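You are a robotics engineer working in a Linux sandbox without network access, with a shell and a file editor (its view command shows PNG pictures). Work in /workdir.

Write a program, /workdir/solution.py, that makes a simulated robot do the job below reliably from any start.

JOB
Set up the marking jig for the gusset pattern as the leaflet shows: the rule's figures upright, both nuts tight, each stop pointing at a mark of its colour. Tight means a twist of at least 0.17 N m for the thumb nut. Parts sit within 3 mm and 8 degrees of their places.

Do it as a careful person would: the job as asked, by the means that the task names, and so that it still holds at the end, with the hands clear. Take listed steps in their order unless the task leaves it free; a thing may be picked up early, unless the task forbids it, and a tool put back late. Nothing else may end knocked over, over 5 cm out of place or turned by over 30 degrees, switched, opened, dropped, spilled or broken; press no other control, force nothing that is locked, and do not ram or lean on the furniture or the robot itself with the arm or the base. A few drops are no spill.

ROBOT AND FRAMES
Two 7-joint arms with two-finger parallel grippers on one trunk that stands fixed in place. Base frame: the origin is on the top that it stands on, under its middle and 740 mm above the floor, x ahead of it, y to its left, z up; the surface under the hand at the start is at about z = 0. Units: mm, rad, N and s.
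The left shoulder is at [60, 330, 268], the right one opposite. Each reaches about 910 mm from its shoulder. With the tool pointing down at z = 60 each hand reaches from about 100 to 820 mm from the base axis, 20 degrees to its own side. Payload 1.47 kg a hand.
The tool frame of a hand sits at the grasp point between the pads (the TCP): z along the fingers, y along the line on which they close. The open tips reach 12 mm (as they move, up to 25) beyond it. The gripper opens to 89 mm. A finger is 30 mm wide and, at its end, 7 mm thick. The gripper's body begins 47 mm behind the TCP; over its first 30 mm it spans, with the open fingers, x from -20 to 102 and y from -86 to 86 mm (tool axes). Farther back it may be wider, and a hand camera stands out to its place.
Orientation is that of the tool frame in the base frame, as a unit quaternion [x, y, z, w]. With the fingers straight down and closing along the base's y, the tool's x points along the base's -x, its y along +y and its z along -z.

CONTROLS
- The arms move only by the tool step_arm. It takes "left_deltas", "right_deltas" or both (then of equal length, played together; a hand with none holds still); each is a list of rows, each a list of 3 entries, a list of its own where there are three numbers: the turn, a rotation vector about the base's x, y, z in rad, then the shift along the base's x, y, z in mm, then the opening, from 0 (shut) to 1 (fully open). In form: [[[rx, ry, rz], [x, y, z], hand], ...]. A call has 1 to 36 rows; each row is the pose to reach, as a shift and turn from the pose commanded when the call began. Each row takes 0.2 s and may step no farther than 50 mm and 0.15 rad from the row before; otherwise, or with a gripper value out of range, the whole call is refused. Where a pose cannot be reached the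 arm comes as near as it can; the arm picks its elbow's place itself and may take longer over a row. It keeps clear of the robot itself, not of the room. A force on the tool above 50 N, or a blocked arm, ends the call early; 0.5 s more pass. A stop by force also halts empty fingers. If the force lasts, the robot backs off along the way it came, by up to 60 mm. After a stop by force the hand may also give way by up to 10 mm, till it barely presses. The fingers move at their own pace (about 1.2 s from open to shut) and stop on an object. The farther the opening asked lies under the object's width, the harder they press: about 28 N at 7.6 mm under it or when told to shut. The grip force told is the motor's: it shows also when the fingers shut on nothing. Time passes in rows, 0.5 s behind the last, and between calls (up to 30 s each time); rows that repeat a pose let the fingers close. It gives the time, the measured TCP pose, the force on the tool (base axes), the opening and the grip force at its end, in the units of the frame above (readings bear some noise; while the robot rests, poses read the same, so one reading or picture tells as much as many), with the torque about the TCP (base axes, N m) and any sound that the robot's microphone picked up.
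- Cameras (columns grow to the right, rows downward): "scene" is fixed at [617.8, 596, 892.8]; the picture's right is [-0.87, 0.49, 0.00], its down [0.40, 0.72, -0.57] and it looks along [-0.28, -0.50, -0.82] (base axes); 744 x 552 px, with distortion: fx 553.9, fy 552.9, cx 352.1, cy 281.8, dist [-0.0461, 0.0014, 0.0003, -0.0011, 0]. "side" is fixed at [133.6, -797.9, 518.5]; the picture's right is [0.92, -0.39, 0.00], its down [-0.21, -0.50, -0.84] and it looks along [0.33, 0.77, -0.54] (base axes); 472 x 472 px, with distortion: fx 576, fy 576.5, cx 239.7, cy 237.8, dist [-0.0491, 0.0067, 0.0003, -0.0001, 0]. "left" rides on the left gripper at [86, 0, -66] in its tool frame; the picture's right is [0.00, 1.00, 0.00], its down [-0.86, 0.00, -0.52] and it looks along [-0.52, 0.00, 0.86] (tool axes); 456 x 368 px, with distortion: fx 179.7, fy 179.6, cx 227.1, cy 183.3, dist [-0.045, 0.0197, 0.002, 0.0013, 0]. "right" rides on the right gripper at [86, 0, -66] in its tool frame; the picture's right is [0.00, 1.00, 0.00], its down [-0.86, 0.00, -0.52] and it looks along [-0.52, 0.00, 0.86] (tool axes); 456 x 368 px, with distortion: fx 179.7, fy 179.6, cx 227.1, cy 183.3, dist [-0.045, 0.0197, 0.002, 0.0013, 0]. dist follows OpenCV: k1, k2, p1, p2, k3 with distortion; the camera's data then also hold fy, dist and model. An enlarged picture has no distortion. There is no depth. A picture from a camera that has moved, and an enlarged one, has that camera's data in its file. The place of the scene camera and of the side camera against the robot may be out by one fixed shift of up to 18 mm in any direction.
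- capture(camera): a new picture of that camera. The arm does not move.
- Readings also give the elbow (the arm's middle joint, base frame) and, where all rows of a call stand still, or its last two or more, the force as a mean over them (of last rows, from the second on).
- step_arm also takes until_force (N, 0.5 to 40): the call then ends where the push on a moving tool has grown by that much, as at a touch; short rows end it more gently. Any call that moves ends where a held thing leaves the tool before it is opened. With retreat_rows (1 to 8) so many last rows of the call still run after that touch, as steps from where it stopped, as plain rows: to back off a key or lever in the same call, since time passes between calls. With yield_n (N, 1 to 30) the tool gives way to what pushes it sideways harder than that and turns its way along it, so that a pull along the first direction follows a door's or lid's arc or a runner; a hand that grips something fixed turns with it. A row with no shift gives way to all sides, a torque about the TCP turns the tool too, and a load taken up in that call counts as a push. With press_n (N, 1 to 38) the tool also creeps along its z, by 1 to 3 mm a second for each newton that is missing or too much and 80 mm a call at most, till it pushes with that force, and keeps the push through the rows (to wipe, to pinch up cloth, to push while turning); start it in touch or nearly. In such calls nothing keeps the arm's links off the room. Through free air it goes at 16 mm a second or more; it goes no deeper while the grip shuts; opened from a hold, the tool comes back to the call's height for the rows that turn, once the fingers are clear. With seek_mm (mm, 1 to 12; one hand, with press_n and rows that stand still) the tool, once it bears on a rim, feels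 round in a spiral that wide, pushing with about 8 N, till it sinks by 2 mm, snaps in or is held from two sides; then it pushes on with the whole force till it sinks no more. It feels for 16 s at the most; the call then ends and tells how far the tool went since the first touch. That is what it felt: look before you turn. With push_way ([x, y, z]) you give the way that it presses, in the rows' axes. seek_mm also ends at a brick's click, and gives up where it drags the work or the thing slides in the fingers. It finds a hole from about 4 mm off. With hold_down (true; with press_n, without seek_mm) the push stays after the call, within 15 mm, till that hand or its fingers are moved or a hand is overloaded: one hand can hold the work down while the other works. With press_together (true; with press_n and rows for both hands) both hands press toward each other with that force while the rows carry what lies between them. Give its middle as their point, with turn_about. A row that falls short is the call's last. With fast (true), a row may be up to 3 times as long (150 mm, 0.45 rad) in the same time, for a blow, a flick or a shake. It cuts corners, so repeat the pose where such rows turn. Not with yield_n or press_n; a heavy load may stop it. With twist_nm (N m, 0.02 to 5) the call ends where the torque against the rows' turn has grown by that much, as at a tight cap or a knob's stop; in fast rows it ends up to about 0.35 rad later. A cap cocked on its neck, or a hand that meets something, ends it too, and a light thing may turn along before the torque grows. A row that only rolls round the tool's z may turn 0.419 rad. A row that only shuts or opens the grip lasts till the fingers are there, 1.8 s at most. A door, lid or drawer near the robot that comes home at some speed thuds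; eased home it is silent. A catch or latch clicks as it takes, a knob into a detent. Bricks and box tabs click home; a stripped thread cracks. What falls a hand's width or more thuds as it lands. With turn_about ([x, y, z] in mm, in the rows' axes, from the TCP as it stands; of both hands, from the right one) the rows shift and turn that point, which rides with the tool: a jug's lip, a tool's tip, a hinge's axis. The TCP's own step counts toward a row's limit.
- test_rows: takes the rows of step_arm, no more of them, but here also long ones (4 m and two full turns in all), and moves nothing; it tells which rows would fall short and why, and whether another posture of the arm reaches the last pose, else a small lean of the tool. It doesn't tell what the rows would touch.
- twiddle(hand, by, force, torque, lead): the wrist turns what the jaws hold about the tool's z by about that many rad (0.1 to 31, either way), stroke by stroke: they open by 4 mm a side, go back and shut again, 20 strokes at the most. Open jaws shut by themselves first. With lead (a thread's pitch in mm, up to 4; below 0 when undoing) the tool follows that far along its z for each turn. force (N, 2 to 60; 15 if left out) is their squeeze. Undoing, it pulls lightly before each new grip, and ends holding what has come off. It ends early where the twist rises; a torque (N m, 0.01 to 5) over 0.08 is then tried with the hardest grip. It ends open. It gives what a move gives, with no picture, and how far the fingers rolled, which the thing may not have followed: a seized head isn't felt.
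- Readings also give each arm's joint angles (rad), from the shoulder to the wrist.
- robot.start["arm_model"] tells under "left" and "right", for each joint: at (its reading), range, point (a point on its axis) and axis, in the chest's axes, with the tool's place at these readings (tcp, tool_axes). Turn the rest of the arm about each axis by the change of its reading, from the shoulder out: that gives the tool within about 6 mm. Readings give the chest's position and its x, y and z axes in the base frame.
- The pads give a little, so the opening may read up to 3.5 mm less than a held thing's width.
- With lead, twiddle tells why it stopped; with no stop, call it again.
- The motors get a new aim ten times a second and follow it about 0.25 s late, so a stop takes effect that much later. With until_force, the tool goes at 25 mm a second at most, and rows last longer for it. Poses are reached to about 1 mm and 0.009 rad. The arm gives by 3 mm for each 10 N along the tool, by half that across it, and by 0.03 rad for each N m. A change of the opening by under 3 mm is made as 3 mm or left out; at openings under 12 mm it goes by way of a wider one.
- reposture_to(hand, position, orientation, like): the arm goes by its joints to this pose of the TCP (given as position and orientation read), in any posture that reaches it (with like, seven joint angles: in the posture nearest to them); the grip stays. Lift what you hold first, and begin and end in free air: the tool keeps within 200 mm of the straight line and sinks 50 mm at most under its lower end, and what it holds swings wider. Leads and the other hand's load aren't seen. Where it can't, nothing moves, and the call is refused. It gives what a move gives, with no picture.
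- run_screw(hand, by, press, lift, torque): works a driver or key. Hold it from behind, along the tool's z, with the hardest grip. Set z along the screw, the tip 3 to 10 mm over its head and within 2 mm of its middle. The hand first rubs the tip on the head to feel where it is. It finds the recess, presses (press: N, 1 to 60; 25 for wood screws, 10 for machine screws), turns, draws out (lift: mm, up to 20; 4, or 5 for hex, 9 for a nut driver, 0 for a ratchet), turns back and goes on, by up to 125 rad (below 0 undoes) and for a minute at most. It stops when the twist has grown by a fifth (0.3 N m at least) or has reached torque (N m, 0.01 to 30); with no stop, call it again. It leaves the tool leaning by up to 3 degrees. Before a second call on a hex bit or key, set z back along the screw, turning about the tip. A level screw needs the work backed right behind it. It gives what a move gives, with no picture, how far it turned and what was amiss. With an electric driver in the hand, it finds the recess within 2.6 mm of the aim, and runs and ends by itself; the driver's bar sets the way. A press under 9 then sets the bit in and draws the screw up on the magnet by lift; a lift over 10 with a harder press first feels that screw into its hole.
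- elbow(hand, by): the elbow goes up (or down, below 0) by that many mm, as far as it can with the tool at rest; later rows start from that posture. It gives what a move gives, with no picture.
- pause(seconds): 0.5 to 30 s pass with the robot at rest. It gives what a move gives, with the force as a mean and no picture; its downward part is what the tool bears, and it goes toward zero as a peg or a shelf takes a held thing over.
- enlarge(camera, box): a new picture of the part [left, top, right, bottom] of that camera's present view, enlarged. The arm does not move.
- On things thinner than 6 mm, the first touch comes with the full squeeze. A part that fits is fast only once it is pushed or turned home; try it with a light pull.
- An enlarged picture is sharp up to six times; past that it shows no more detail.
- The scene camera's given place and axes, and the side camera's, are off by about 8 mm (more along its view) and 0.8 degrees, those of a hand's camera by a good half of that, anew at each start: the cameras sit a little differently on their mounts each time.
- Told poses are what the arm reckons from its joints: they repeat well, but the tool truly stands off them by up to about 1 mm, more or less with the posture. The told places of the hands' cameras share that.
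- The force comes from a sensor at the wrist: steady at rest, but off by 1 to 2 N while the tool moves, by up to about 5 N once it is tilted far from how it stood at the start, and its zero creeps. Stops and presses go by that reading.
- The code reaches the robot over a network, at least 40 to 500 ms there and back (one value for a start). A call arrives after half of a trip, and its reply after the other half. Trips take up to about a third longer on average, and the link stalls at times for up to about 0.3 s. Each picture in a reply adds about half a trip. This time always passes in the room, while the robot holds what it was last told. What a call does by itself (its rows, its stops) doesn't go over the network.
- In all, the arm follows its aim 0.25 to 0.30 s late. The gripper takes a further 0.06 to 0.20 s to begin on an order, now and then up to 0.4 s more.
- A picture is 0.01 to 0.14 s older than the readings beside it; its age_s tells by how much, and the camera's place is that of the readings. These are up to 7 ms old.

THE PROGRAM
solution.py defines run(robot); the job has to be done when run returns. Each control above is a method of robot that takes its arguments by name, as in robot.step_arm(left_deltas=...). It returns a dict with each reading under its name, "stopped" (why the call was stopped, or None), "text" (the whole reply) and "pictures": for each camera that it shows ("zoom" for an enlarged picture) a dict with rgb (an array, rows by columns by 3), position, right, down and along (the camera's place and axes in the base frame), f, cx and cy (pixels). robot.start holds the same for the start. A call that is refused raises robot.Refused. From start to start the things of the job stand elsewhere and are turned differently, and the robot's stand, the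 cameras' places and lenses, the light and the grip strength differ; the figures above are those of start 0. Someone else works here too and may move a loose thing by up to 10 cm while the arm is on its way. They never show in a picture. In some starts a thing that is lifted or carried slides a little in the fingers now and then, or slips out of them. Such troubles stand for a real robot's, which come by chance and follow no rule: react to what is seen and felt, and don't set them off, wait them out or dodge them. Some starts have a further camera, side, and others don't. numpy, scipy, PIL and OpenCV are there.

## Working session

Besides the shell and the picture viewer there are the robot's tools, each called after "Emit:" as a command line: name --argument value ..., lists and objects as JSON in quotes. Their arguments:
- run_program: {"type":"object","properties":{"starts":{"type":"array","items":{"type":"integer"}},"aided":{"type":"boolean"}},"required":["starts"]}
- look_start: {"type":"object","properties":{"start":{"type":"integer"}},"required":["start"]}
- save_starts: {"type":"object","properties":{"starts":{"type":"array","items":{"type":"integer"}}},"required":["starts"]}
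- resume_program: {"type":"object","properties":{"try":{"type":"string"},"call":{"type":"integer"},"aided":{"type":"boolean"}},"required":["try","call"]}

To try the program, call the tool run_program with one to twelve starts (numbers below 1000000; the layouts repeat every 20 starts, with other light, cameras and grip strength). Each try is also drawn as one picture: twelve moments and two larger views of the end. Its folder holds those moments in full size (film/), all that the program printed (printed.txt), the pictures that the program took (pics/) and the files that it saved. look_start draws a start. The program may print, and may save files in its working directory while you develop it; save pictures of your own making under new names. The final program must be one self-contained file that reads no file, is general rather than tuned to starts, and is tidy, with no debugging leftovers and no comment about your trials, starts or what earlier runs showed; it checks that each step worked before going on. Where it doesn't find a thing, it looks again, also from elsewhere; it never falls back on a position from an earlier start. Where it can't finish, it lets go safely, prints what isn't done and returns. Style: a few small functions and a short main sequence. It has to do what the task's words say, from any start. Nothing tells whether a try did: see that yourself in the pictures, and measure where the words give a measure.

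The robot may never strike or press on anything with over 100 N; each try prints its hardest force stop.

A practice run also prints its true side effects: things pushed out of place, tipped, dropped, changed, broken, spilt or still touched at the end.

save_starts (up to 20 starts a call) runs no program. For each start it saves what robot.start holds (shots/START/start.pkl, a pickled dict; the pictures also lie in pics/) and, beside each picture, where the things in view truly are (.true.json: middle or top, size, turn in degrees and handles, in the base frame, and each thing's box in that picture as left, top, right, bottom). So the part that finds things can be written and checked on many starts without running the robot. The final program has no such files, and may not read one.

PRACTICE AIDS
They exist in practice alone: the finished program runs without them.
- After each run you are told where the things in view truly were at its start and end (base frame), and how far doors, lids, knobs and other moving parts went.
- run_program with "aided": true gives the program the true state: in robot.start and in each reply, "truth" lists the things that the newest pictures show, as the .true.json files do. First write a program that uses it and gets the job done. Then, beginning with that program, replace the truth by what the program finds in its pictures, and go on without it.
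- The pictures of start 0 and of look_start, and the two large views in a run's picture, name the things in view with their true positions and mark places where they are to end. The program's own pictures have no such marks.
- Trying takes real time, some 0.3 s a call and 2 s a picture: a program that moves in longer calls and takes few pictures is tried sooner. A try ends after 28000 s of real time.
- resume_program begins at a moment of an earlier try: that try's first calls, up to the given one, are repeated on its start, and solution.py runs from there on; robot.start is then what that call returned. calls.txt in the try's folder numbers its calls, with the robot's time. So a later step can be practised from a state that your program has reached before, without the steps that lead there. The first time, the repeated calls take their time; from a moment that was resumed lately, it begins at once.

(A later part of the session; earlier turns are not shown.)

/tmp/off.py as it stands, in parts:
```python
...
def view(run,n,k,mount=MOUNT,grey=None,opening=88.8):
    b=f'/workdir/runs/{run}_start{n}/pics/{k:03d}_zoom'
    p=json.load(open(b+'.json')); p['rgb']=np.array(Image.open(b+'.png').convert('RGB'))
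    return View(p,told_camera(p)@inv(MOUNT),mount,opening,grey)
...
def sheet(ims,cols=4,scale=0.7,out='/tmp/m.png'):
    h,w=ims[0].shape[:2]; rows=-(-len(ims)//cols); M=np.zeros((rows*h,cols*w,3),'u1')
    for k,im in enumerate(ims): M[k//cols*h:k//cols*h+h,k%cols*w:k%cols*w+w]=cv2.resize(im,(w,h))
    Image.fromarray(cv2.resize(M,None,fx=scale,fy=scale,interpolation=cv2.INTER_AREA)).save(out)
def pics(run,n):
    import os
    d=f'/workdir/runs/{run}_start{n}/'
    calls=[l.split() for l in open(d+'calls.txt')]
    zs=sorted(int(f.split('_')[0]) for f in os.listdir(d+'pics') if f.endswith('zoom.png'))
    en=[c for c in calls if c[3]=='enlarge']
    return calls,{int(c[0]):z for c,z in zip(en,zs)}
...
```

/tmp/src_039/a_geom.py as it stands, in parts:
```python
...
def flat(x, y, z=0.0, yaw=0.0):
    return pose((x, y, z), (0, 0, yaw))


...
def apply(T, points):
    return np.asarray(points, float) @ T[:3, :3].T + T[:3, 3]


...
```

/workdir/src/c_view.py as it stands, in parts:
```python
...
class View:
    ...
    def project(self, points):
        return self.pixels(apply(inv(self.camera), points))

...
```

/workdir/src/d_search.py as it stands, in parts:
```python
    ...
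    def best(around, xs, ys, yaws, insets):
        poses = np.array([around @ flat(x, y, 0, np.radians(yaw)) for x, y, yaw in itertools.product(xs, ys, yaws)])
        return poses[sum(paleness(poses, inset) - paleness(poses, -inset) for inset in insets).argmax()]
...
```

```bash
cd /workdir; cp solution.py /tmp/solution_040.py; rm -rf /tmp/src_040; cp -r src /tmp/src_040; md5sum solution.py; ls runs/040_start154 runs/040_start154/film; ls /tmp/*.py | tr '\n' ' '; head -5 runs/040_start154/calls.txt; grep twiddle runs/040_start154/calls.txt | cut -c1-250
```

```text
403a40b235885ea86ae8f902006e1019  solution.py
runs/040_start154:
calls.txt
film
film.png
pics
printed.txt
solution.py

runs/040_start154/film:
00_0s.png
01_60s.png
02_118s.png
03_231s.png
04_374s.png
05_582s.png
06_808s.png
07_1065s.png
08_1316s.png
09_1631s.png
10_2014s.png
11_2433s.png
/tmp/a.py /tmp/a1.py /tmp/a2.py /tmp/a3.py /tmp/a4.py /tmp/a5.py /tmp/a6.py /tmp/a7.py /tmp/a8.py /tmp/a9.py /tmp/b.py /tmp/b1.py /tmp/b2.py /tmp/c1.py /tmp/c2.py /tmp/c3.py /tmp/cal.py /tmp/cal2.py /tmp/common.py /tmp/ds.py /tmp/e.py /tmp/e1.py /tmp/exp1.py /tmp/exp2.py /tmp/exp3.py /tmp/exp4.py /tmp/fix1.py /tmp/fix2.py /tmp/h140.py /tmp/hand.py /tmp/hd.py /tmp/head.py /tmp/kin.py /tmp/leaf.py /tmp/lo.py /tmp/m2.py /tmp/m2b.py /tmp/m3.py /tmp/m4.py /tmp/meas.py /tmp/off.py /tmp/p1.py /tmp/p2.py /tmp/p3.py /tmp/pl.py /tmp/r1.py /tmp/reb.py /tmp/rs.py /tmp/sol.py /tmp/solution_036.py /tmp/solution_039.py /tmp/solution_040.py /tmp/strips.py /tmp/sub.py /tmp/t1.py /tmp/t10.py /tmp/t11.py /tmp/t12.py /tmp/t13.py /tmp/t14.py /tmp/t15.py /tmp/t2.py /tmp/t3.py /tmp/t4.py /tmp/t5.py /tmp/t6.py /tmp/t7.py /tmp/t8.py /tmp/t9.py /tmp/tw.py /tmp/v.py /tmp/x.py /tmp/x2.py 1 0.2 s test_rows
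2 7.5 s step_arm
3 9.7 s reposture_to
4 11.2 s pause
5 11.6 s test_rows
262 463.5 s twiddle
265 478.5 s twiddle
268 493.5 s twiddle
271 508.0 s twiddle
274 522.9 s twiddle
277 537.9 s twiddle
280 552.9 s twiddle
283 567.4 s twiddle
286 582.1 s twiddle
289 596.6 s twiddle
292 611.2 s twiddle
295 626.0 s twiddle
298 640.7 s twiddle
301 655.6 s twiddle
304 671.4 s twiddle
307 689.9 s twiddle
310 700.5 s twiddle
505 1064.8 s twiddle
508 1079.7 s twiddle
511 1094.8 s twiddle
514 1109.8 s twiddle
517 1124.7 s twiddle
520 1139.3 s twiddle
523 1153.8 s twiddle
526 1168.3 s twiddle
529 1183.2 s twiddle
532 1197.8 s twiddle
535 1213.1 s twiddle
538 1228.2 s twiddle
541 1243.1 s twiddle
544 1257.9 s twiddle
547 1282.3 s twiddle
550 1302.0 s twiddle
553 1311.7 s twiddle
```

View /workdir/runs/040_start154/film.png

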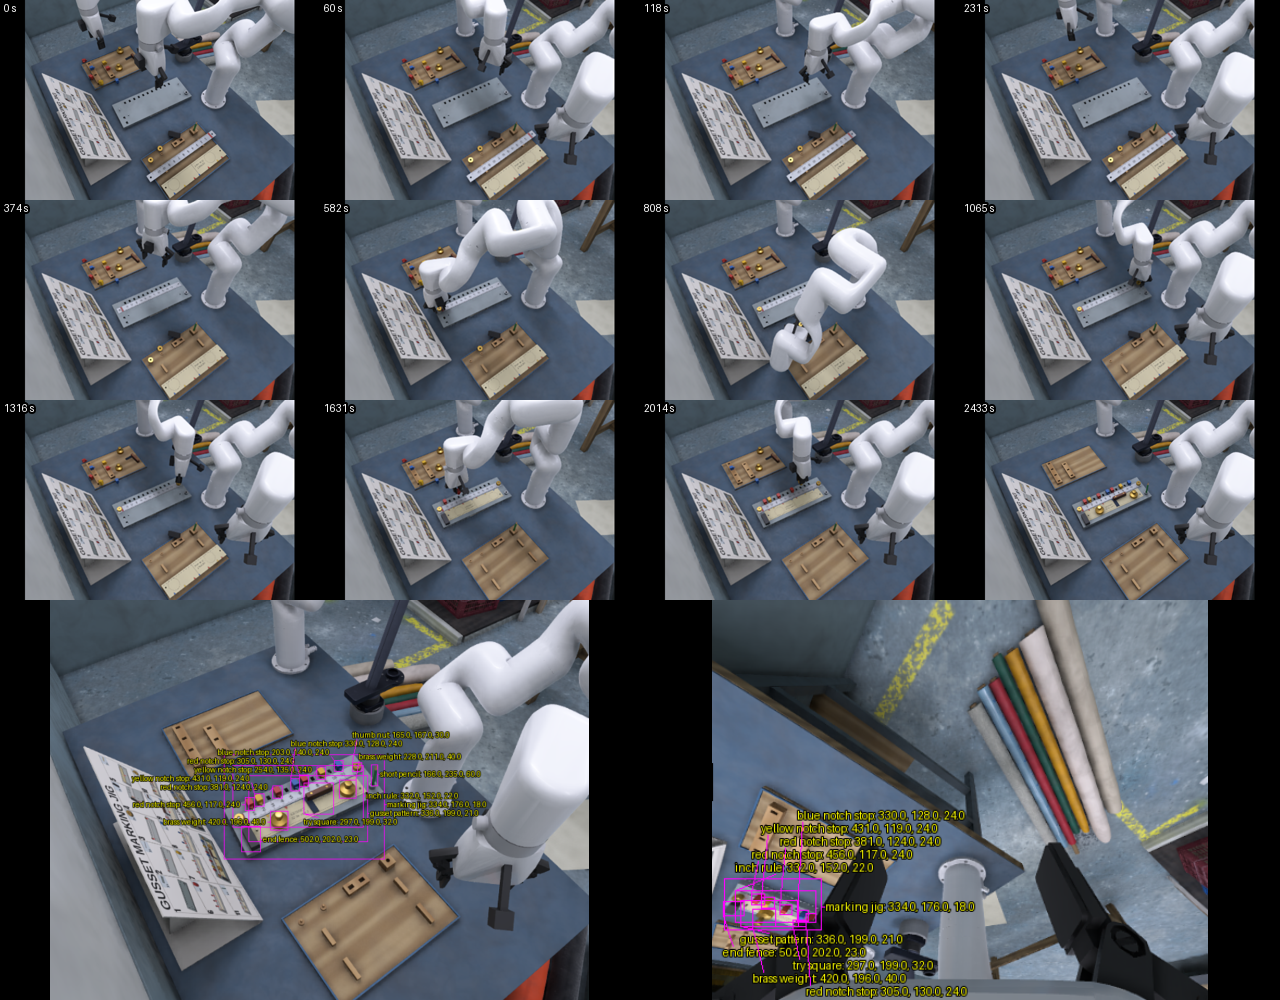

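```bash
cd /workdir
cat > /tmp/chk40.py <<'EOF'
import numpy as np
# jig; pattern; rule; fence; pencil; square; w; w; r; y; r; b; r; y; b; nut   (x y z yaw)
D={
144:"316 20 18 -96;293 22 21 -96;339 18 22 -96;292 188 23 84;254 -146 60 -33;291 -14 32 -96;277 -85 40 107;298 109 40 -95;368 66 24 -96;355 -61 24 -96;361 -10 24 -96;351 -111 24 -96;375 142 24 -96;373 117 24 -96;363 16 24 -96;355 185 30 -129",
150:"277 141 18 166;283 163 21 166;271 118 22 166;447 139 23 165;121 227 60 -20;244 171 32 166;179 194 40 -133;366 146 40 -119;241 101 24 166;364 70 24 166;388 63 24 166;266 95 24 166;315 83 24 166;192 113 24 166;143 126 24 166;108 160 30 35",
154:"334 176 18 175;336 199 21 175;332 152 22 175;502 202 23 -5;166 235 60 -38;297 199 32 175;228 211 40 -109;420 196 40 -137;456 117 24 175;254 135 24 175;305 130 24 175;203 140 24 175;381 124 24 175;431 119 24 176;330 128 24 175;165 167 30 84",
155:"350 70 18 -90;327 70 21 -90;373 70 22 -90;310 235 23 90;305 -102 60 61;330 30 32 -90;323 -39 40 -157;323 154 40 -44;398 197 24 -90;398 172 24 -90;397 45 24 -90;397 70 24 -90;398 121 24 -90;398 -6 24 -90;398 -56 24 -90;373 -98 30 -101",
156:"400 170 18 -90;377 170 21 -90;423 170 22 -90;360 335 23 90;355 -2 60 -164;380 130 32 -90;374 61 40 -126;373 254 40 -77;448 297 24 -90;448 94 24 -90;448 221 24 -90;448 170 24 -90;447 145 24 -90;447 271 24 -90;448 43 24 -90;423 338 30 97",
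157:"340 130 18 141;354 147 21 141;325 112 22 141;493 57 23 141;234 273 60 -35;323 170 32 141;275 218 40 108;423 96 40 -104;409 13 24 141;251 141 24 141;290 109 24 141;310 93 24 141;350 61 24 141;389 29 24 141;211 173 24 141;195 218 30 -137",
158:"361 89 18 -177;359 113 21 -177;363 66 22 -177;524 138 23 -177;187 124 60 -152;322 108 32 -177;444 121 40 47;252 109 40 -40;490 48 24 -177;465 47 24 -177;338 41 24 -177;237 35 24 -177;415 44 24 -177;288 38 24 -177;364 42 24 -177;194 57 30 79",
159:"362 119 18 54;381 106 21 54;343 133 22 54;296 -38 23 -126;500 231 60 -148;401 137 32 54;334 34 40 147;448 190 40 27;249 45 24 54;264 65 24 53;339 168 24 54;324 148 24 54;293 106 24 54;369 209 24 54;399 250 24 54;244 -3 30 151",
160:"400 20 18 -90;377 20 21 -90;423 20 22 -90;360 185 23 90;355 -152 60 -22;379 -17 32 -90;373 -89 40 -117;374 104 40 -19;448 147 24 -89;447 122 24 -90;447 -5 24 -90;447 21 24 -90;448 71 24 -89;448 -56 24 -89;448 -106 24 -90;423 -148 30 -59",
161:"336 24 18 23;344 3 21 23;327 45 22 23;199 -78 23 -157;512 50 60 163;379 20 32 23;269 -34 40 -72;446 43 40 -38;270 48 24 23;387 98 24 23;200 18 24 23;317 68 24 23;341 78 24 24;224 28 24 24;433 117 24 23;481 111 30 4",
162:"332 148 18 155;342 169 21 155;323 127 22 155;498 114 23 155;195 262 60 -49;306 182 32 155;246 218 40 -121;422 135 40 -170;426 50 24 155;243 137 24 155;288 116 24 155;312 105 24 155;358 83 24 155;404 62 24 155;196 159 24 155;170 199 30 -120",
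163:"363 258 18 3;363 235 21 3;362 281 22 3;200 211 23 -177;537 221 60 172;403 239 32 2;280 227 40 73;472 236 40 -34;234 300 24 2;259 301 24 2;310 304 24 2;361 305 24 2;386 306 24 3;437 309 24 3;487 312 24 3;194 274 30 -42"}
names="pattern rule fence pencil square w w r y r b r y b nut".split()
S=lambda *k:[(25.4*(i-6),47.5) for i in k]
G=dict(pattern=[(0,-23)],rule=[(0,23)],fence=[(-165,-40)],pencil=[(172,-45)],square=[(38,-20.2)],w=[(-85,-27),(108,-27)],r=S(1,4,7),y=S(2,9),b=S(6,11),nut=[(-168,23),(168,23)])
for n,s in D.items():
    a=np.array([[float(v) for v in t.split()] for t in s.split(';')]); j=a[0]; c,si=np.cos(np.radians(j[3])),np.sin(np.radians(j[3]))
    out=[]; used=set()
    for nm,p in zip(names,a[1:]):
        d=p[:2]-j[:2]; q=np.array([c*d[0]+si*d[1],-si*d[0]+c*d[1]])
        e=[np.hypot(*(q-g)) for g in G[nm]]; k=int(np.argmin(e)); used.add((nm,k))
        dy=(p[3]-j[3]+180)%360-180
        out.append(f"{nm}{e[k]:.1f}"+(f"/{dy:.0f}°" if nm in 'pattern rule fence square r y b'.split() and abs(dy)>1.5 else "")+(f"({q[0]:.1f},{q[1]:.1f})" if nm=='square' else ''))
    print(n,len(used),' '.join(out))
EOF
python /tmp/chk40.py
python - <<'EOF'
import glob,cv2,numpy as np
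from PIL import Image
ims=[Image.open(sorted(glob.glob(f'/workdir/runs/040_start{n}/film/*.png'))[-1]).convert('RGB') for n in [144,150]+list(range(154,164))]
print([i.size for i in ims])
EOF
grep -n "def tighten" -A45 src/h_work.py
```

```text
144 15 pattern0.4 rule0.4 fence1.5/-180° pencil0.8 square1.9(36.4,-21.3) w1.0 w1.6 r0.7 y0.4 r0.5 b1.1 r1.7 y1.3 b1.0 nut1.5
150 15 pattern0.5 rule0.8 fence0.9 pencil0.7 square1.6(39.3,-21.1) w0.7 w0.6 r0.1 y0.3 r1.4 b0.5 r0.4 y0.5 b0.8 nut0.8
154 15 pattern0.1 rule1.1 fence0.6/-180° pencil1.0 square1.0(38.9,-19.7) w1.5 w1.1 r0.7 y0.3 r1.0 b0.4 r0.6 y0.8 b0.7 nut0.8
155 15 pattern0.0 rule0.0 fence0.0/-180° pencil0.0 square2.0(40.0,-20.0) w1.0 w1.0 r0.5 y0.6 r0.6 b0.5 r0.5 y0.5 b1.1 nut0.0
156 15 pattern0.0 rule0.0 fence0.0/-180° pencil0.0 square2.0(40.0,-20.0) w1.4 w1.0 r0.5 y0.5 r0.5 b0.5 r0.6 y0.8 b0.5 nut0.0
157 15 pattern1.0 rule0.5 fence0.5 pencil0.7 square0.4(38.4,-20.4) w2.2 w1.5 r0.3 y0.1 r0.4 b0.1 r0.4 y0.2 b0.4 nut0.2
158 15 pattern1.3 rule0.8 fence0.5 pencil0.9 square0.8(38.0,-21.0) w0.8 w1.3 r0.4 y0.1 r0.8 b0.3 r0.8 y0.7 b0.7 nut0.5
159 15 pattern0.7 rule0.6 fence1.4/-180° pencil0.9 square0.9(37.5,-21.0) w0.4 w0.8 r0.8 y0.3 r0.7 b1.2 r0.7 y0.8 b0.8 nut0.8
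160 15 pattern0.0 rule0.0 fence0.0/-180° pencil0.0 square1.3(37.0,-21.0) w1.0 w1.4 r0.5 y0.6 r0.6 b1.1 r0.5 y0.5 b1.1 nut0.0
161 15 pattern1.0 rule0.2 fence1.0/-180° pencil0.2 square0.3(38.0,-20.5) w0.7 w1.7 r0.7 y0.8 r0.5 b0.5 r0.4 y0.1 b1.4 nut0.7
162 15 pattern0.3 rule0.7 fence0.7 pencil0.5 square0.4(37.9,-19.8) w0.5 w2.2 r1.6 y0.2 r1.0 b0.1 r0.5 y0.0 b0.9 nut0.8
163 15 pattern1.2 rule0.2 fence1.6/-180° pencil1.1 square1.3(39.0,-21.1) w0.6 w0.7 r1.3 y0.9 r1.2 b0.7 r0.8 y0.6 b0.3 nut1.8
[(640, 400), (640, 400), (640, 400), (640, 400), (640, 400), (640, 400), (640, 400), (640, 400), (640, 400), (640, 400), (640, 400), (640, 400)]
```

```bash
cd /workdir; grep -n -i "fence" src/*.py | head -20; grep -n "twiddle" -B22 -A22 src/h_work.py | head -120
```

```text
src/b_shapes.py:119:FENCE = Kind(
src/b_shapes.py:120:    "fence", 1, Shape([block(0, 0, 10.75, 27.75, 0.2, 17.9), peg(-15), peg(15)]),
src/b_shapes.py:151:KINDS = [RULE, PATTERN, PENCIL, FENCE, SQUARE, WEIGHT, *STOPS, NUT]
src/h_work.py:322:    persist(bench, put_in_place, FENCE, flat(-165, -40, 20))
```

```bash
cd /workdir; python - <<'EOF'
exec(open('/tmp/off.py').read())
import os
for n in [144,150]+list(range(154,164)):
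    d=f'/workdir/runs/040_start{n}/'
    calls,M=pics('040',n)
    print(n,len(M),[ (c[0],c[3]) for c in calls[-14:]])
EOF
```

```text
144 300 [('1063', 'test_rows'), ('1064', 'step_arm'), ('1065', 'pause'), ('1066', 'enlarge'), ('1067', 'enlarge'), ('1068', 'enlarge'), ('1069', 'enlarge'), ('1070', 'enlarge'), ('1071', 'enlarge'), ('1072', 'enlarge'), ('1073', 'test_rows'), ('1074', 'step_arm'), ('1075', 'reposture_to'), ('1076', 'pause')]
150 260 [('973', 'test_rows'), ('974', 'step_arm'), ('975', 'pause'), ('976', 'enlarge'), ('977', 'enlarge'), ('978', 'enlarge'), ('979', 'enlarge'), ('980', 'enlarge'), ('981', 'enlarge'), ('982', 'enlarge'), ('983', 'test_rows'), ('984', 'step_arm'), ('985', 'reposture_to'), ('986', 'pause')]
154 312 [('1195', 'test_rows'), ('1196', 'step_arm'), ('1197', 'pause'), ('1198', 'enlarge'), ('1199', 'enlarge'), ('1200', 'enlarge'), ('1201', 'enlarge'), ('1202', 'enlarge'), ('1203', 'enlarge'), ('1204', 'enlarge'), ('1205', 'test_rows'), ('1206', 'step_arm'), ('1207', 'reposture_to'), ('1208', 'pause')]
155 252 [('940', 'test_rows'), ('941', 'step_arm'), ('942', 'pause'), ('943', 'enlarge'), ('944', 'enlarge'), ('945', 'enlarge'), ('946', 'enlarge'), ('947', 'enlarge'), ('948', 'enlarge'), ('949', 'enlarge'), ('950', 'test_rows'), ('951', 'step_arm'), ('952', 'reposture_to'), ('953', 'pause')]
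156 253 [('924', 'test_rows'), ('925', 'step_arm'), ('926', 'pause'), ('927', 'enlarge'), ('928', 'enlarge'), ('929', 'enlarge'), ('930', 'enlarge'), ('931', 'enlarge'), ('932', 'enlarge'), ('933', 'enlarge'), ('934', 'test_rows'), ('935', 'step_arm'), ('936', 'reposture_to'), ('937', 'pause')]
157 258 [('1011', 'test_rows'), ('1012', 'step_arm'), ('1013', 'pause'), ('1014', 'enlarge'), ('1015', 'enlarge'), ('1016', 'enlarge'), ('1017', 'enlarge'), ('1018', 'enlarge'), ('1019', 'enlarge'), ('1020', 'enlarge'), ('1021', 'test_rows'), ('1022', 'step_arm'), ('1023', 'reposture_to'), ('1024', 'pause')]
158 239 [('859', 'test_rows'), ('860', 'step_arm'), ('861', 'pause'), ('862', 'enlarge'), ('863', 'enlarge'), ('864', 'enlarge'), ('865', 'enlarge'), ('866', 'enlarge'), ('867', 'enlarge'), ('868', 'enlarge'), ('869', 'test_rows'), ('870', 'step_arm'), ('871', 'reposture_to'), ('872', 'pause')]
159 230 [('835', 'test_rows'), ('836', 'step_arm'), ('837', 'pause'), ('838', 'enlarge'), ('839', 'enlarge'), ('840', 'enlarge'), ('841', 'enlarge'), ('842', 'enlarge'), ('843', 'enlarge'), ('844', 'enlarge'), ('845', 'test_rows'), ('846', 'step_arm'), ('847', 'reposture_to'), ('848', 'pause')]
160 255 [('912', 'test_rows'), ('913', 'step_arm'), ('914', 'pause'), ('915', 'enlarge'), ('916', 'enlarge'), ('917', 'enlarge'), ('918', 'enlarge'), ('919', 'enlarge'), ('920', 'enlarge'), ('921', 'enlarge'), ('922', 'test_rows'), ('923', 'step_arm'), ('924', 'reposture_to'), ('925', 'pause')]
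161 315 [('1172', 'test_rows'), ('1173', 'step_arm'), ('1174', 'pause'), ('1175', 'enlarge'), ('1176', 'enlarge'), ('1177', 'enlarge'), ('1178', 'enlarge'), ('1179', 'enlarge'), ('1180', 'enlarge'), ('1181', 'enlarge'), ('1182', 'test_rows'), ('1183', 'step_arm'), ('1184', 'reposture_to'), ('1185', 'pause')]
162 276 [('1044', 'test_rows'), ('1045', 'step_arm'), ('1046', 'pause'), ('1047', 'enlarge'), ('1048', 'enlarge'), ('1049', 'enlarge'), ('1050', 'enlarge'), ('1051', 'enlarge'), ('1052', 'enlarge'), ('1053', 'enlarge'), ('1054', 'test_rows'), ('1055', 'step_arm'), ('1056', 'reposture_to'), ('1057', 'pause')]
163 321 [('1255', 'test_rows'), ('1256', 'step_arm'), ('1257', 'pause'), ('1258', 'enlarge'), ('1259', 'enlarge'), ('1260', 'enlarge'), ('1261', 'enlarge'), ('1262', 'enlarge'), ('1263', 'enlarge'), ('1264', 'enlarge'), ('1265', 'test_rows'), ('1266', 'step_arm'), ('1267', 'reposture_to'), ('1268', 'pause')]
```

```bash
cd /workdir; export OMP_NUM_THREADS=1; cat > /tmp/end40.py <<'EOF'
exec(open('/tmp/off.py').read())
J={144:(316,20,-96),150:(277,141,166),154:(334,176,175),155:(350,70,-90),156:(400,170,-90),157:(340,130,141),158:(361,89,-177),159:(362,119,54),160:(400,20,-90),161:(336,23,23.4),162:(332,148,155),163:(363,258,2.6)}
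rows=[]
for n,(x,y,a) in J.items():
    calls,M=pics('040',n); ks=[M[i] for i in sorted(M)][-7:]
    T=flat(x,y,0,np.radians(a)); s=2.2
    X,Y=np.meshgrid(np.arange(-205,205,1/s),np.arange(85,-85,-1/s))
    pts=apply(T,np.c_[X.ravel(),Y.ravel(),np.full(X.size,25.)])
    acc=np.zeros(X.shape+(3,),'u1'); best=np.full(X.shape,-1.)
    for k in ks:
        v=view('040',n,k); px=v.project(pts); px=px[0] if isinstance(px,tuple) else px
        px=px.reshape(X.shape+(2,)).astype('f4'); h,w=v.rgb.shape[:2]
        m=np.minimum(np.minimum(px[...,0],w-1-px[...,0]),np.minimum(px[...,1],h-1-px[...,1]))
        im=cv2.remap(v.rgb,px[...,0],px[...,1],cv2.INTER_LINEAR); sel=(m>0)&(m>best); acc[sel]=im[sel]; best[sel]=m[sel]
    cv2.putText(acc,str(n),(4,22),0,0.8,(255,255,0),2); rows.append(acc)
sheet(rows[:6],2,1.0,'/tmp/m.png'); sheet(rows[6:],2,1.0,'/tmp/m2.png')
EOF
python /tmp/end40.py; grep -n "twiddle" src/*.py; grep -n "def screw_on" -A50 src/*.py | head -80
```

```text
src/e_arm.py:212:        self.reply = self.ask("twiddle", hand=self.side, by=float(by), lead=1.0, torque=torque)
src/h_work.py:229:def screw_on(bench, x):
src/h_work.py-230-    """Set a nut on the stud at this x, screw it down until the twist rises, and give it one more hard stroke."""
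src/h_work.py-231-    nut = put_in_place(bench, NUT, flat(x, 23, 23 + STUD_THREAD))
src/h_work.py-232-    nut.pose, seat = bench.jig.pose @ nut.place, lifted(nut.place, -STUD_THREAD)
src/h_work.py-233-    arm, grasp_pose, sweep = plan_strokes(bench, nut)
src/h_work.py-234-    travel(bench, arm, lookout(nut.pose @ grasp_pose))
src/h_work.py-235-    for distance, play in ((35, NEAR), (0, 2.5)):
src/h_work.py-236-        follow_jig(bench, [arm.zoom(nut.centre, 130)])
src/h_work.py-237-        if arm.feel(backed(nut.pose @ grasp_pose, distance), 5, 4) > play:
src/h_work.py-238-            let_go(arm, 36)
src/h_work.py-239-            bench.forget(nut)
src/h_work.py-240-            raise Trouble("the fingers don't get around the nut")
src/h_work.py-241-    start = arm.pose
src/h_work.py-242-    firm = any(arm.stroke(start, sweep, TIGHT) for _ in range(int(2 * np.pi * (STUD_THREAD + 2) / sweep)))
src/h_work.py-243-    arm.stroke(start, min(sweep, 0.7), 0.28)
src/h_work.py-244-    let_go(arm, 36)
src/h_work.py-245-    follow_jig(bench, [arm.zoom(nut.centre, 130)])
src/h_work.py-246-    nut.pose = bench.jig.pose @ seat
src/h_work.py-247-    look_at(bench, arm, nut, (0.5, 0.5, 3, 1, 1, 1))
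src/h_work.py-248-    if not firm or offset(NUT, nut.pose, bench.jig.pose @ seat, 1) > 4:
src/h_work.py-249-        bench.forget(nut)
src/h_work.py-250-        raise Trouble("a nut is not tight")
src/h_work.py-251-    nut.place = seat
src/h_work.py-252-
src/h_work.py-253-
src/h_work.py-254-# ---------------------------------------------------------------- the job
src/h_work.py-255-
src/h_work.py-256-def lay_pattern(bench):
src/h_work.py-257-    """Fit the pattern; returns for each kind of stop the slots (their x in the jig) that face its marks."""
src/h_work.py-258-    pattern = put_in_place(bench, PATTERN, flat(0, -23, 20))
src/h_work.py-259-    arm = min(bench.arms, key=lambda arm: arm.distance_to(pattern.centre) + 200 * arm.parked)
src/h_work.py-260-    views = []
src/h_work.py-261-    for turn in (0, 90, -90, 45):
src/h_work.py-262-        look_from(bench, arm, pattern.centre, 260, turn)
src/h_work.py-263-        views += [arm.zoom(apply(pattern.pose, (x, 20, 2)), 85) for x in (-65, 65)]
src/h_work.py-264-        T = fit(pattern.shape, pattern.pose, views, (2, 2, 0.5, 0.1, 0.1, 0.5), bench.beside(pattern))
src/h_work.py-265-        slots = {kind: SLOTS[marks_seen(kind.colours, apply(T, PATTERN.marks), views) > 0.45] for kind in STOPS}
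src/h_work.py-266-        if all(len(slots[kind]) == kind.count for kind in STOPS):
src/h_work.py-267-            return slots
src/h_work.py-268-    bench.forget(pattern)
src/h_work.py-269-    raise Trouble("the pattern's marks could not be read")
src/h_work.py-270-
src/h_work.py-271-
src/h_work.py-272-def disturbed(bench):
src/h_work.py-273-    """Look over the jig from two sides; returns the parts that have left their places."""
src/h_work.py-274-    found = []
src/h_work.py-275-    for side in (-1, 1):
src/h_work.py-276-        parts = [part for part in bench.parts if part.place is not None and part.kind not in (RULE, PATTERN, NUT)
src/h_work.py-277-                 and side * (part.place[0, 3] - 1) > 0]
src/h_work.py-278-        middle = apply(bench.jig.pose, (90 * side, 0, 20))
src/h_work.py-279-        arm, shots = min(bench.arms, key=lambda arm: arm.distance_to(middle) + 200 * arm.parked), []
```

View /tmp/m.png

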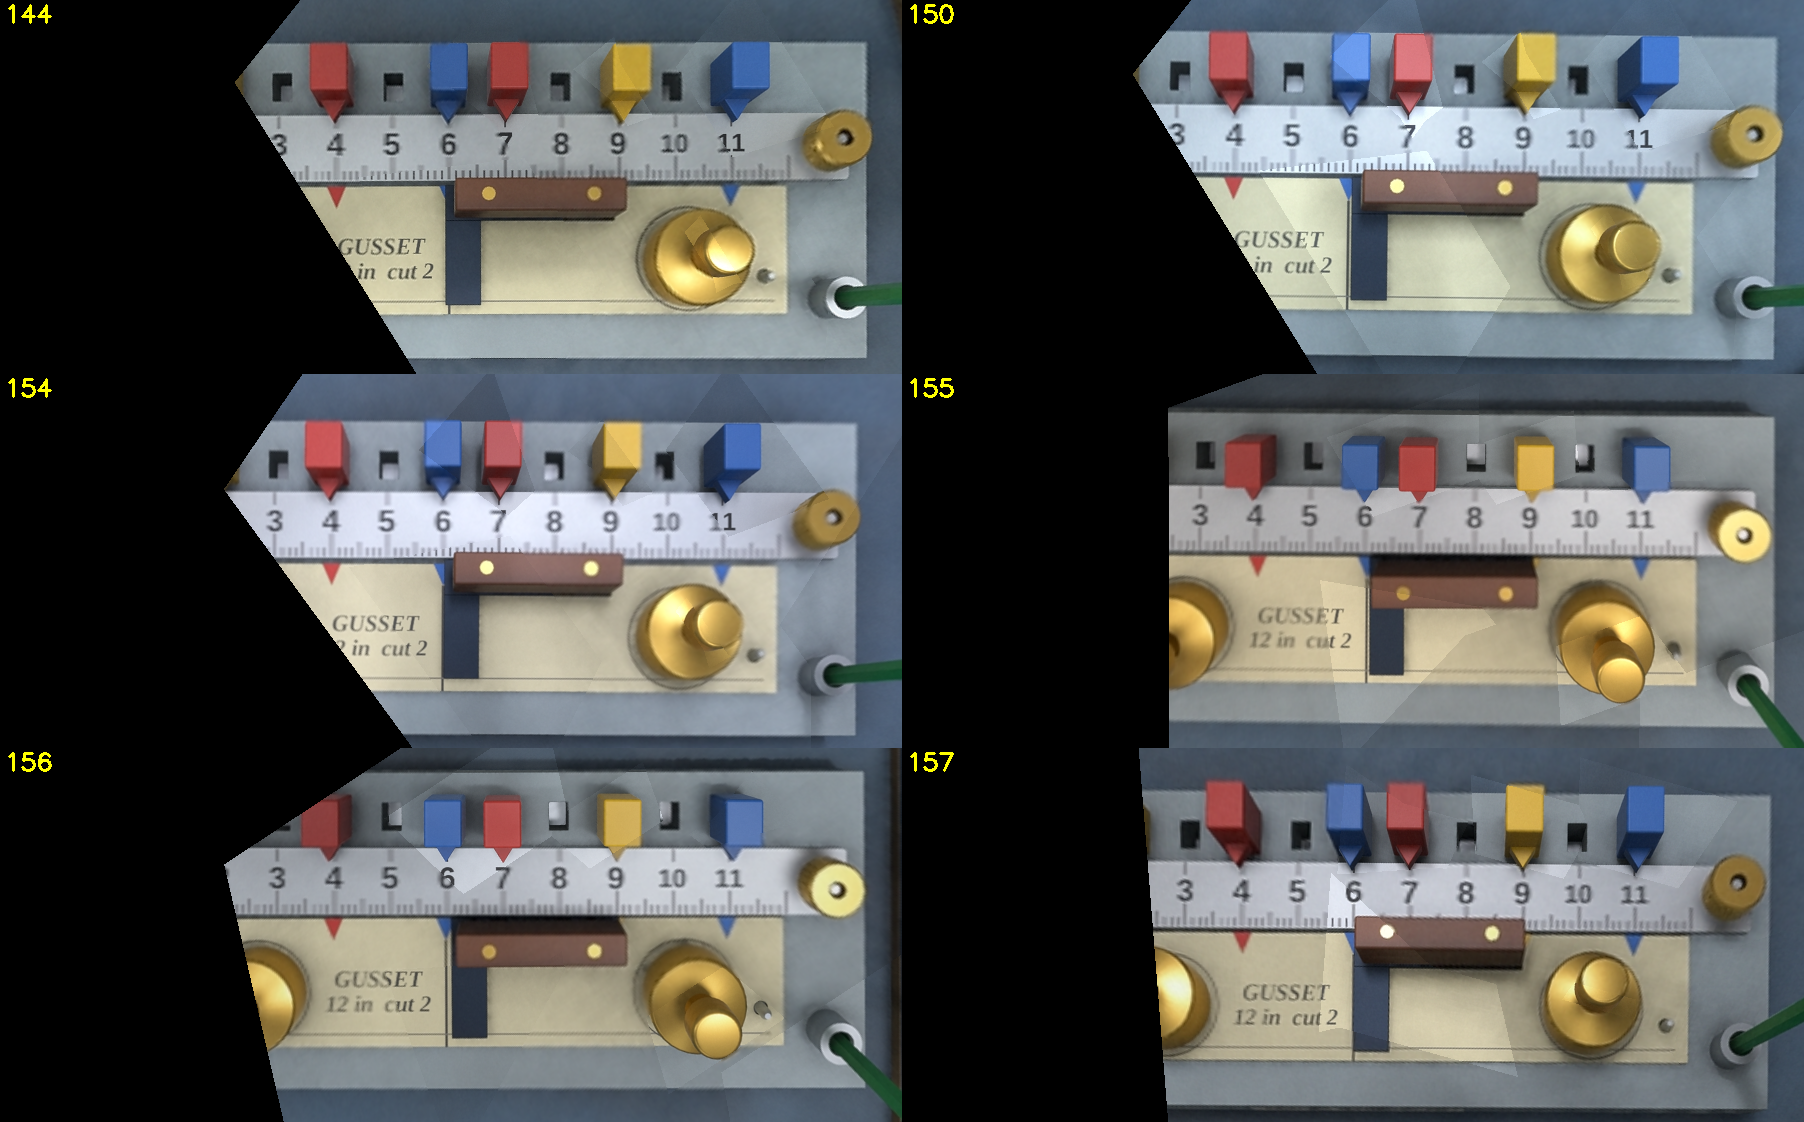

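View /tmp/m2.png

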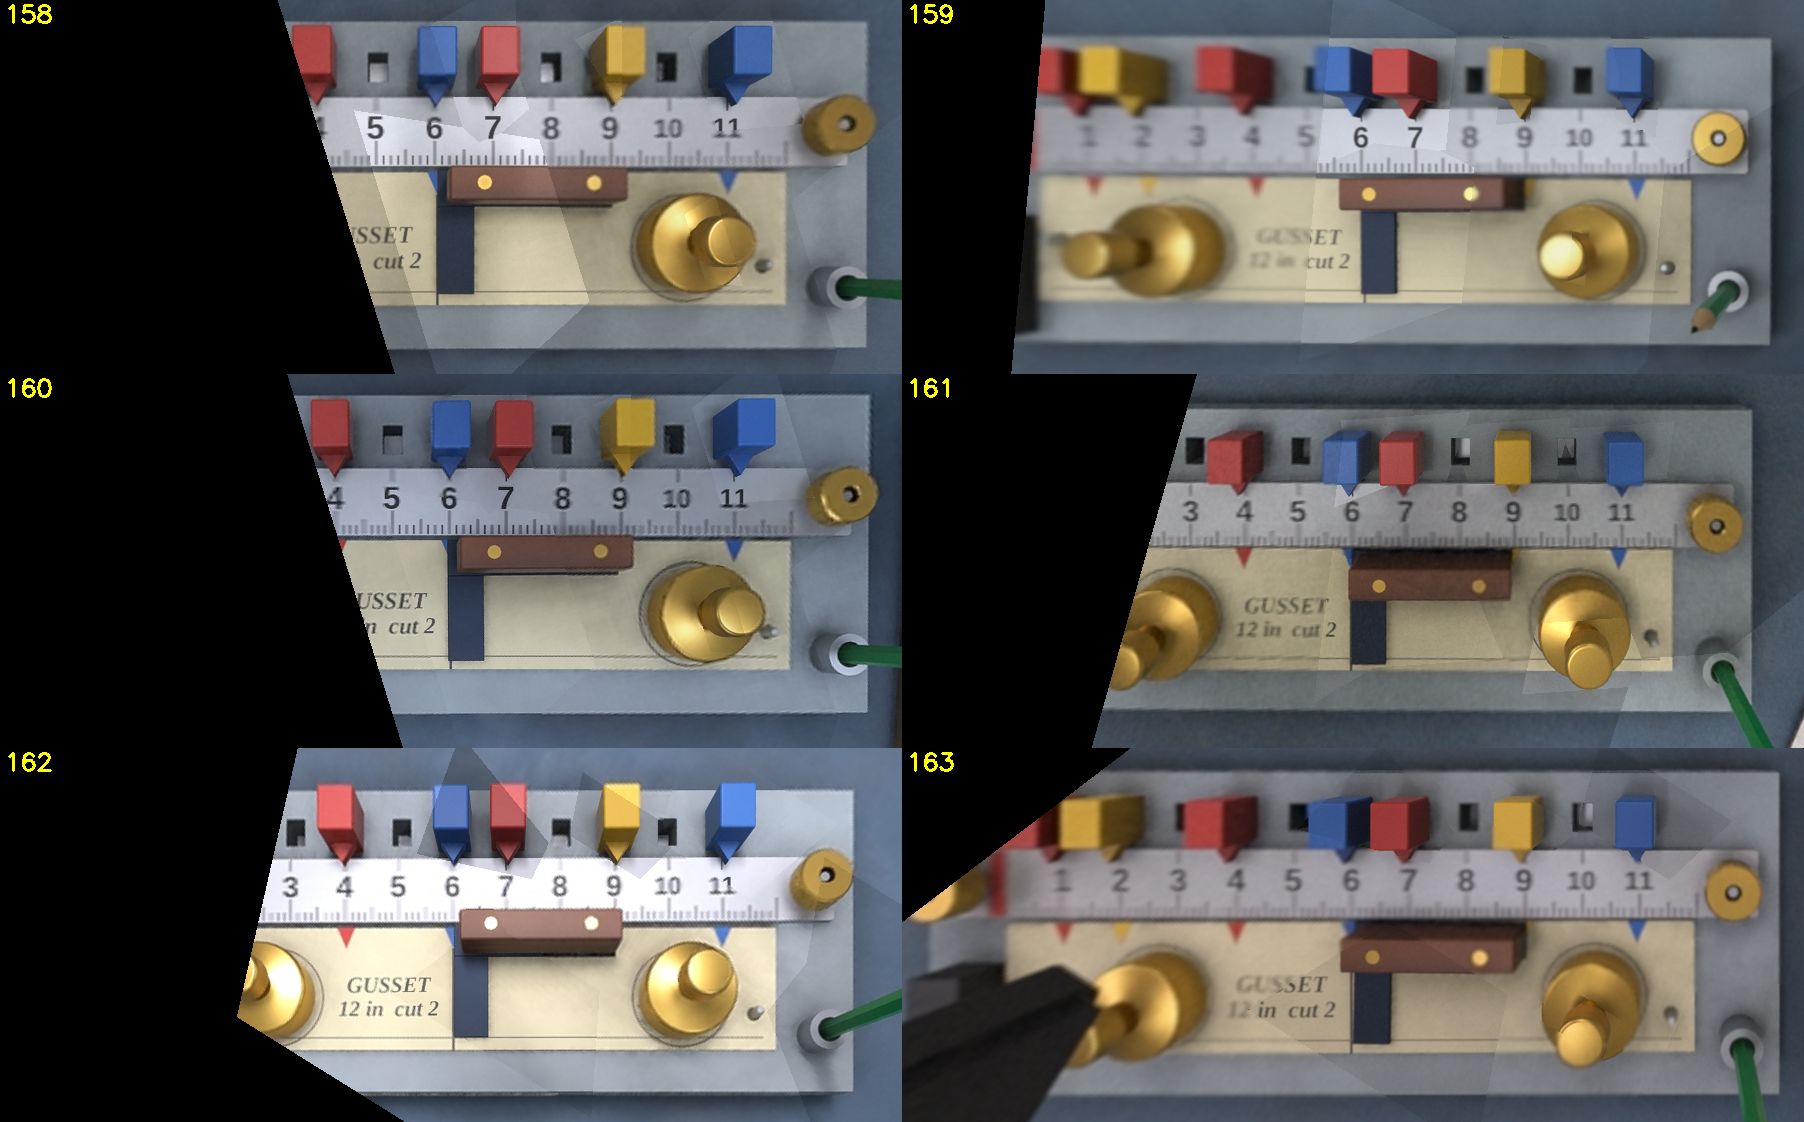

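```bash
cd /workdir; export OMP_NUM_THREADS=1; python - <<'EOF'
s=open('/tmp/end40.py').read()
s=s.replace("ks=[M[i] for i in sorted(M)][-7:]","ids=sorted(M); groups=np.split(ids,np.flatnonzero(np.diff(ids)>1)+1); ks=[M[i] for i in [g for g in groups if len(g)>=5][-2]]")
s=s.replace("np.arange(-205,205,1/s)","np.arange(-205,5,1/s)").replace("sheet(rows[:6],2,1.0,'/tmp/m.png'); sheet(rows[6:],2,1.0,'/tmp/m2.png')","sheet(rows,4,1.0,'/tmp/m.png')")
exec(s)
EOF
grep -n "def stroke" -A16 src/e_arm.py; grep -n "^TIGHT" src/*.py
```

```text
209:    def stroke(self, start, by, torque):
210-        """Roll back to the start, grip and screw on. True if the twist rose to the torque."""
211-        self.play(rows_between(self.pose, start, 5))
212-        self.reply = self.ask("twiddle", hand=self.side, by=float(by), lead=1.0, torque=torque)
213-        stopped, self.asked = self.reply["stopped"], self.opening
214-        self.settle()
215-        return "twist" in (stopped or "")
216-
217-    def picture(self, box):
218-        """An enlarged picture, taken at rest. The camera's axes tell the tool's turn more finely than its reading."""
219-        if not self.settled:
220-            self.settle()
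221-        picture = self.ask("enlarge", camera=self.side, box=[float(b) for b in box])["pictures"]["zoom"]
222-        self.pose = told_camera(picture) @ inv(MOUNT)
223-        self.pose[:3, 3] = self.reading("position")
224-        return View(picture, self.pose, self.mount, self.opening, self.grey)
225-
```

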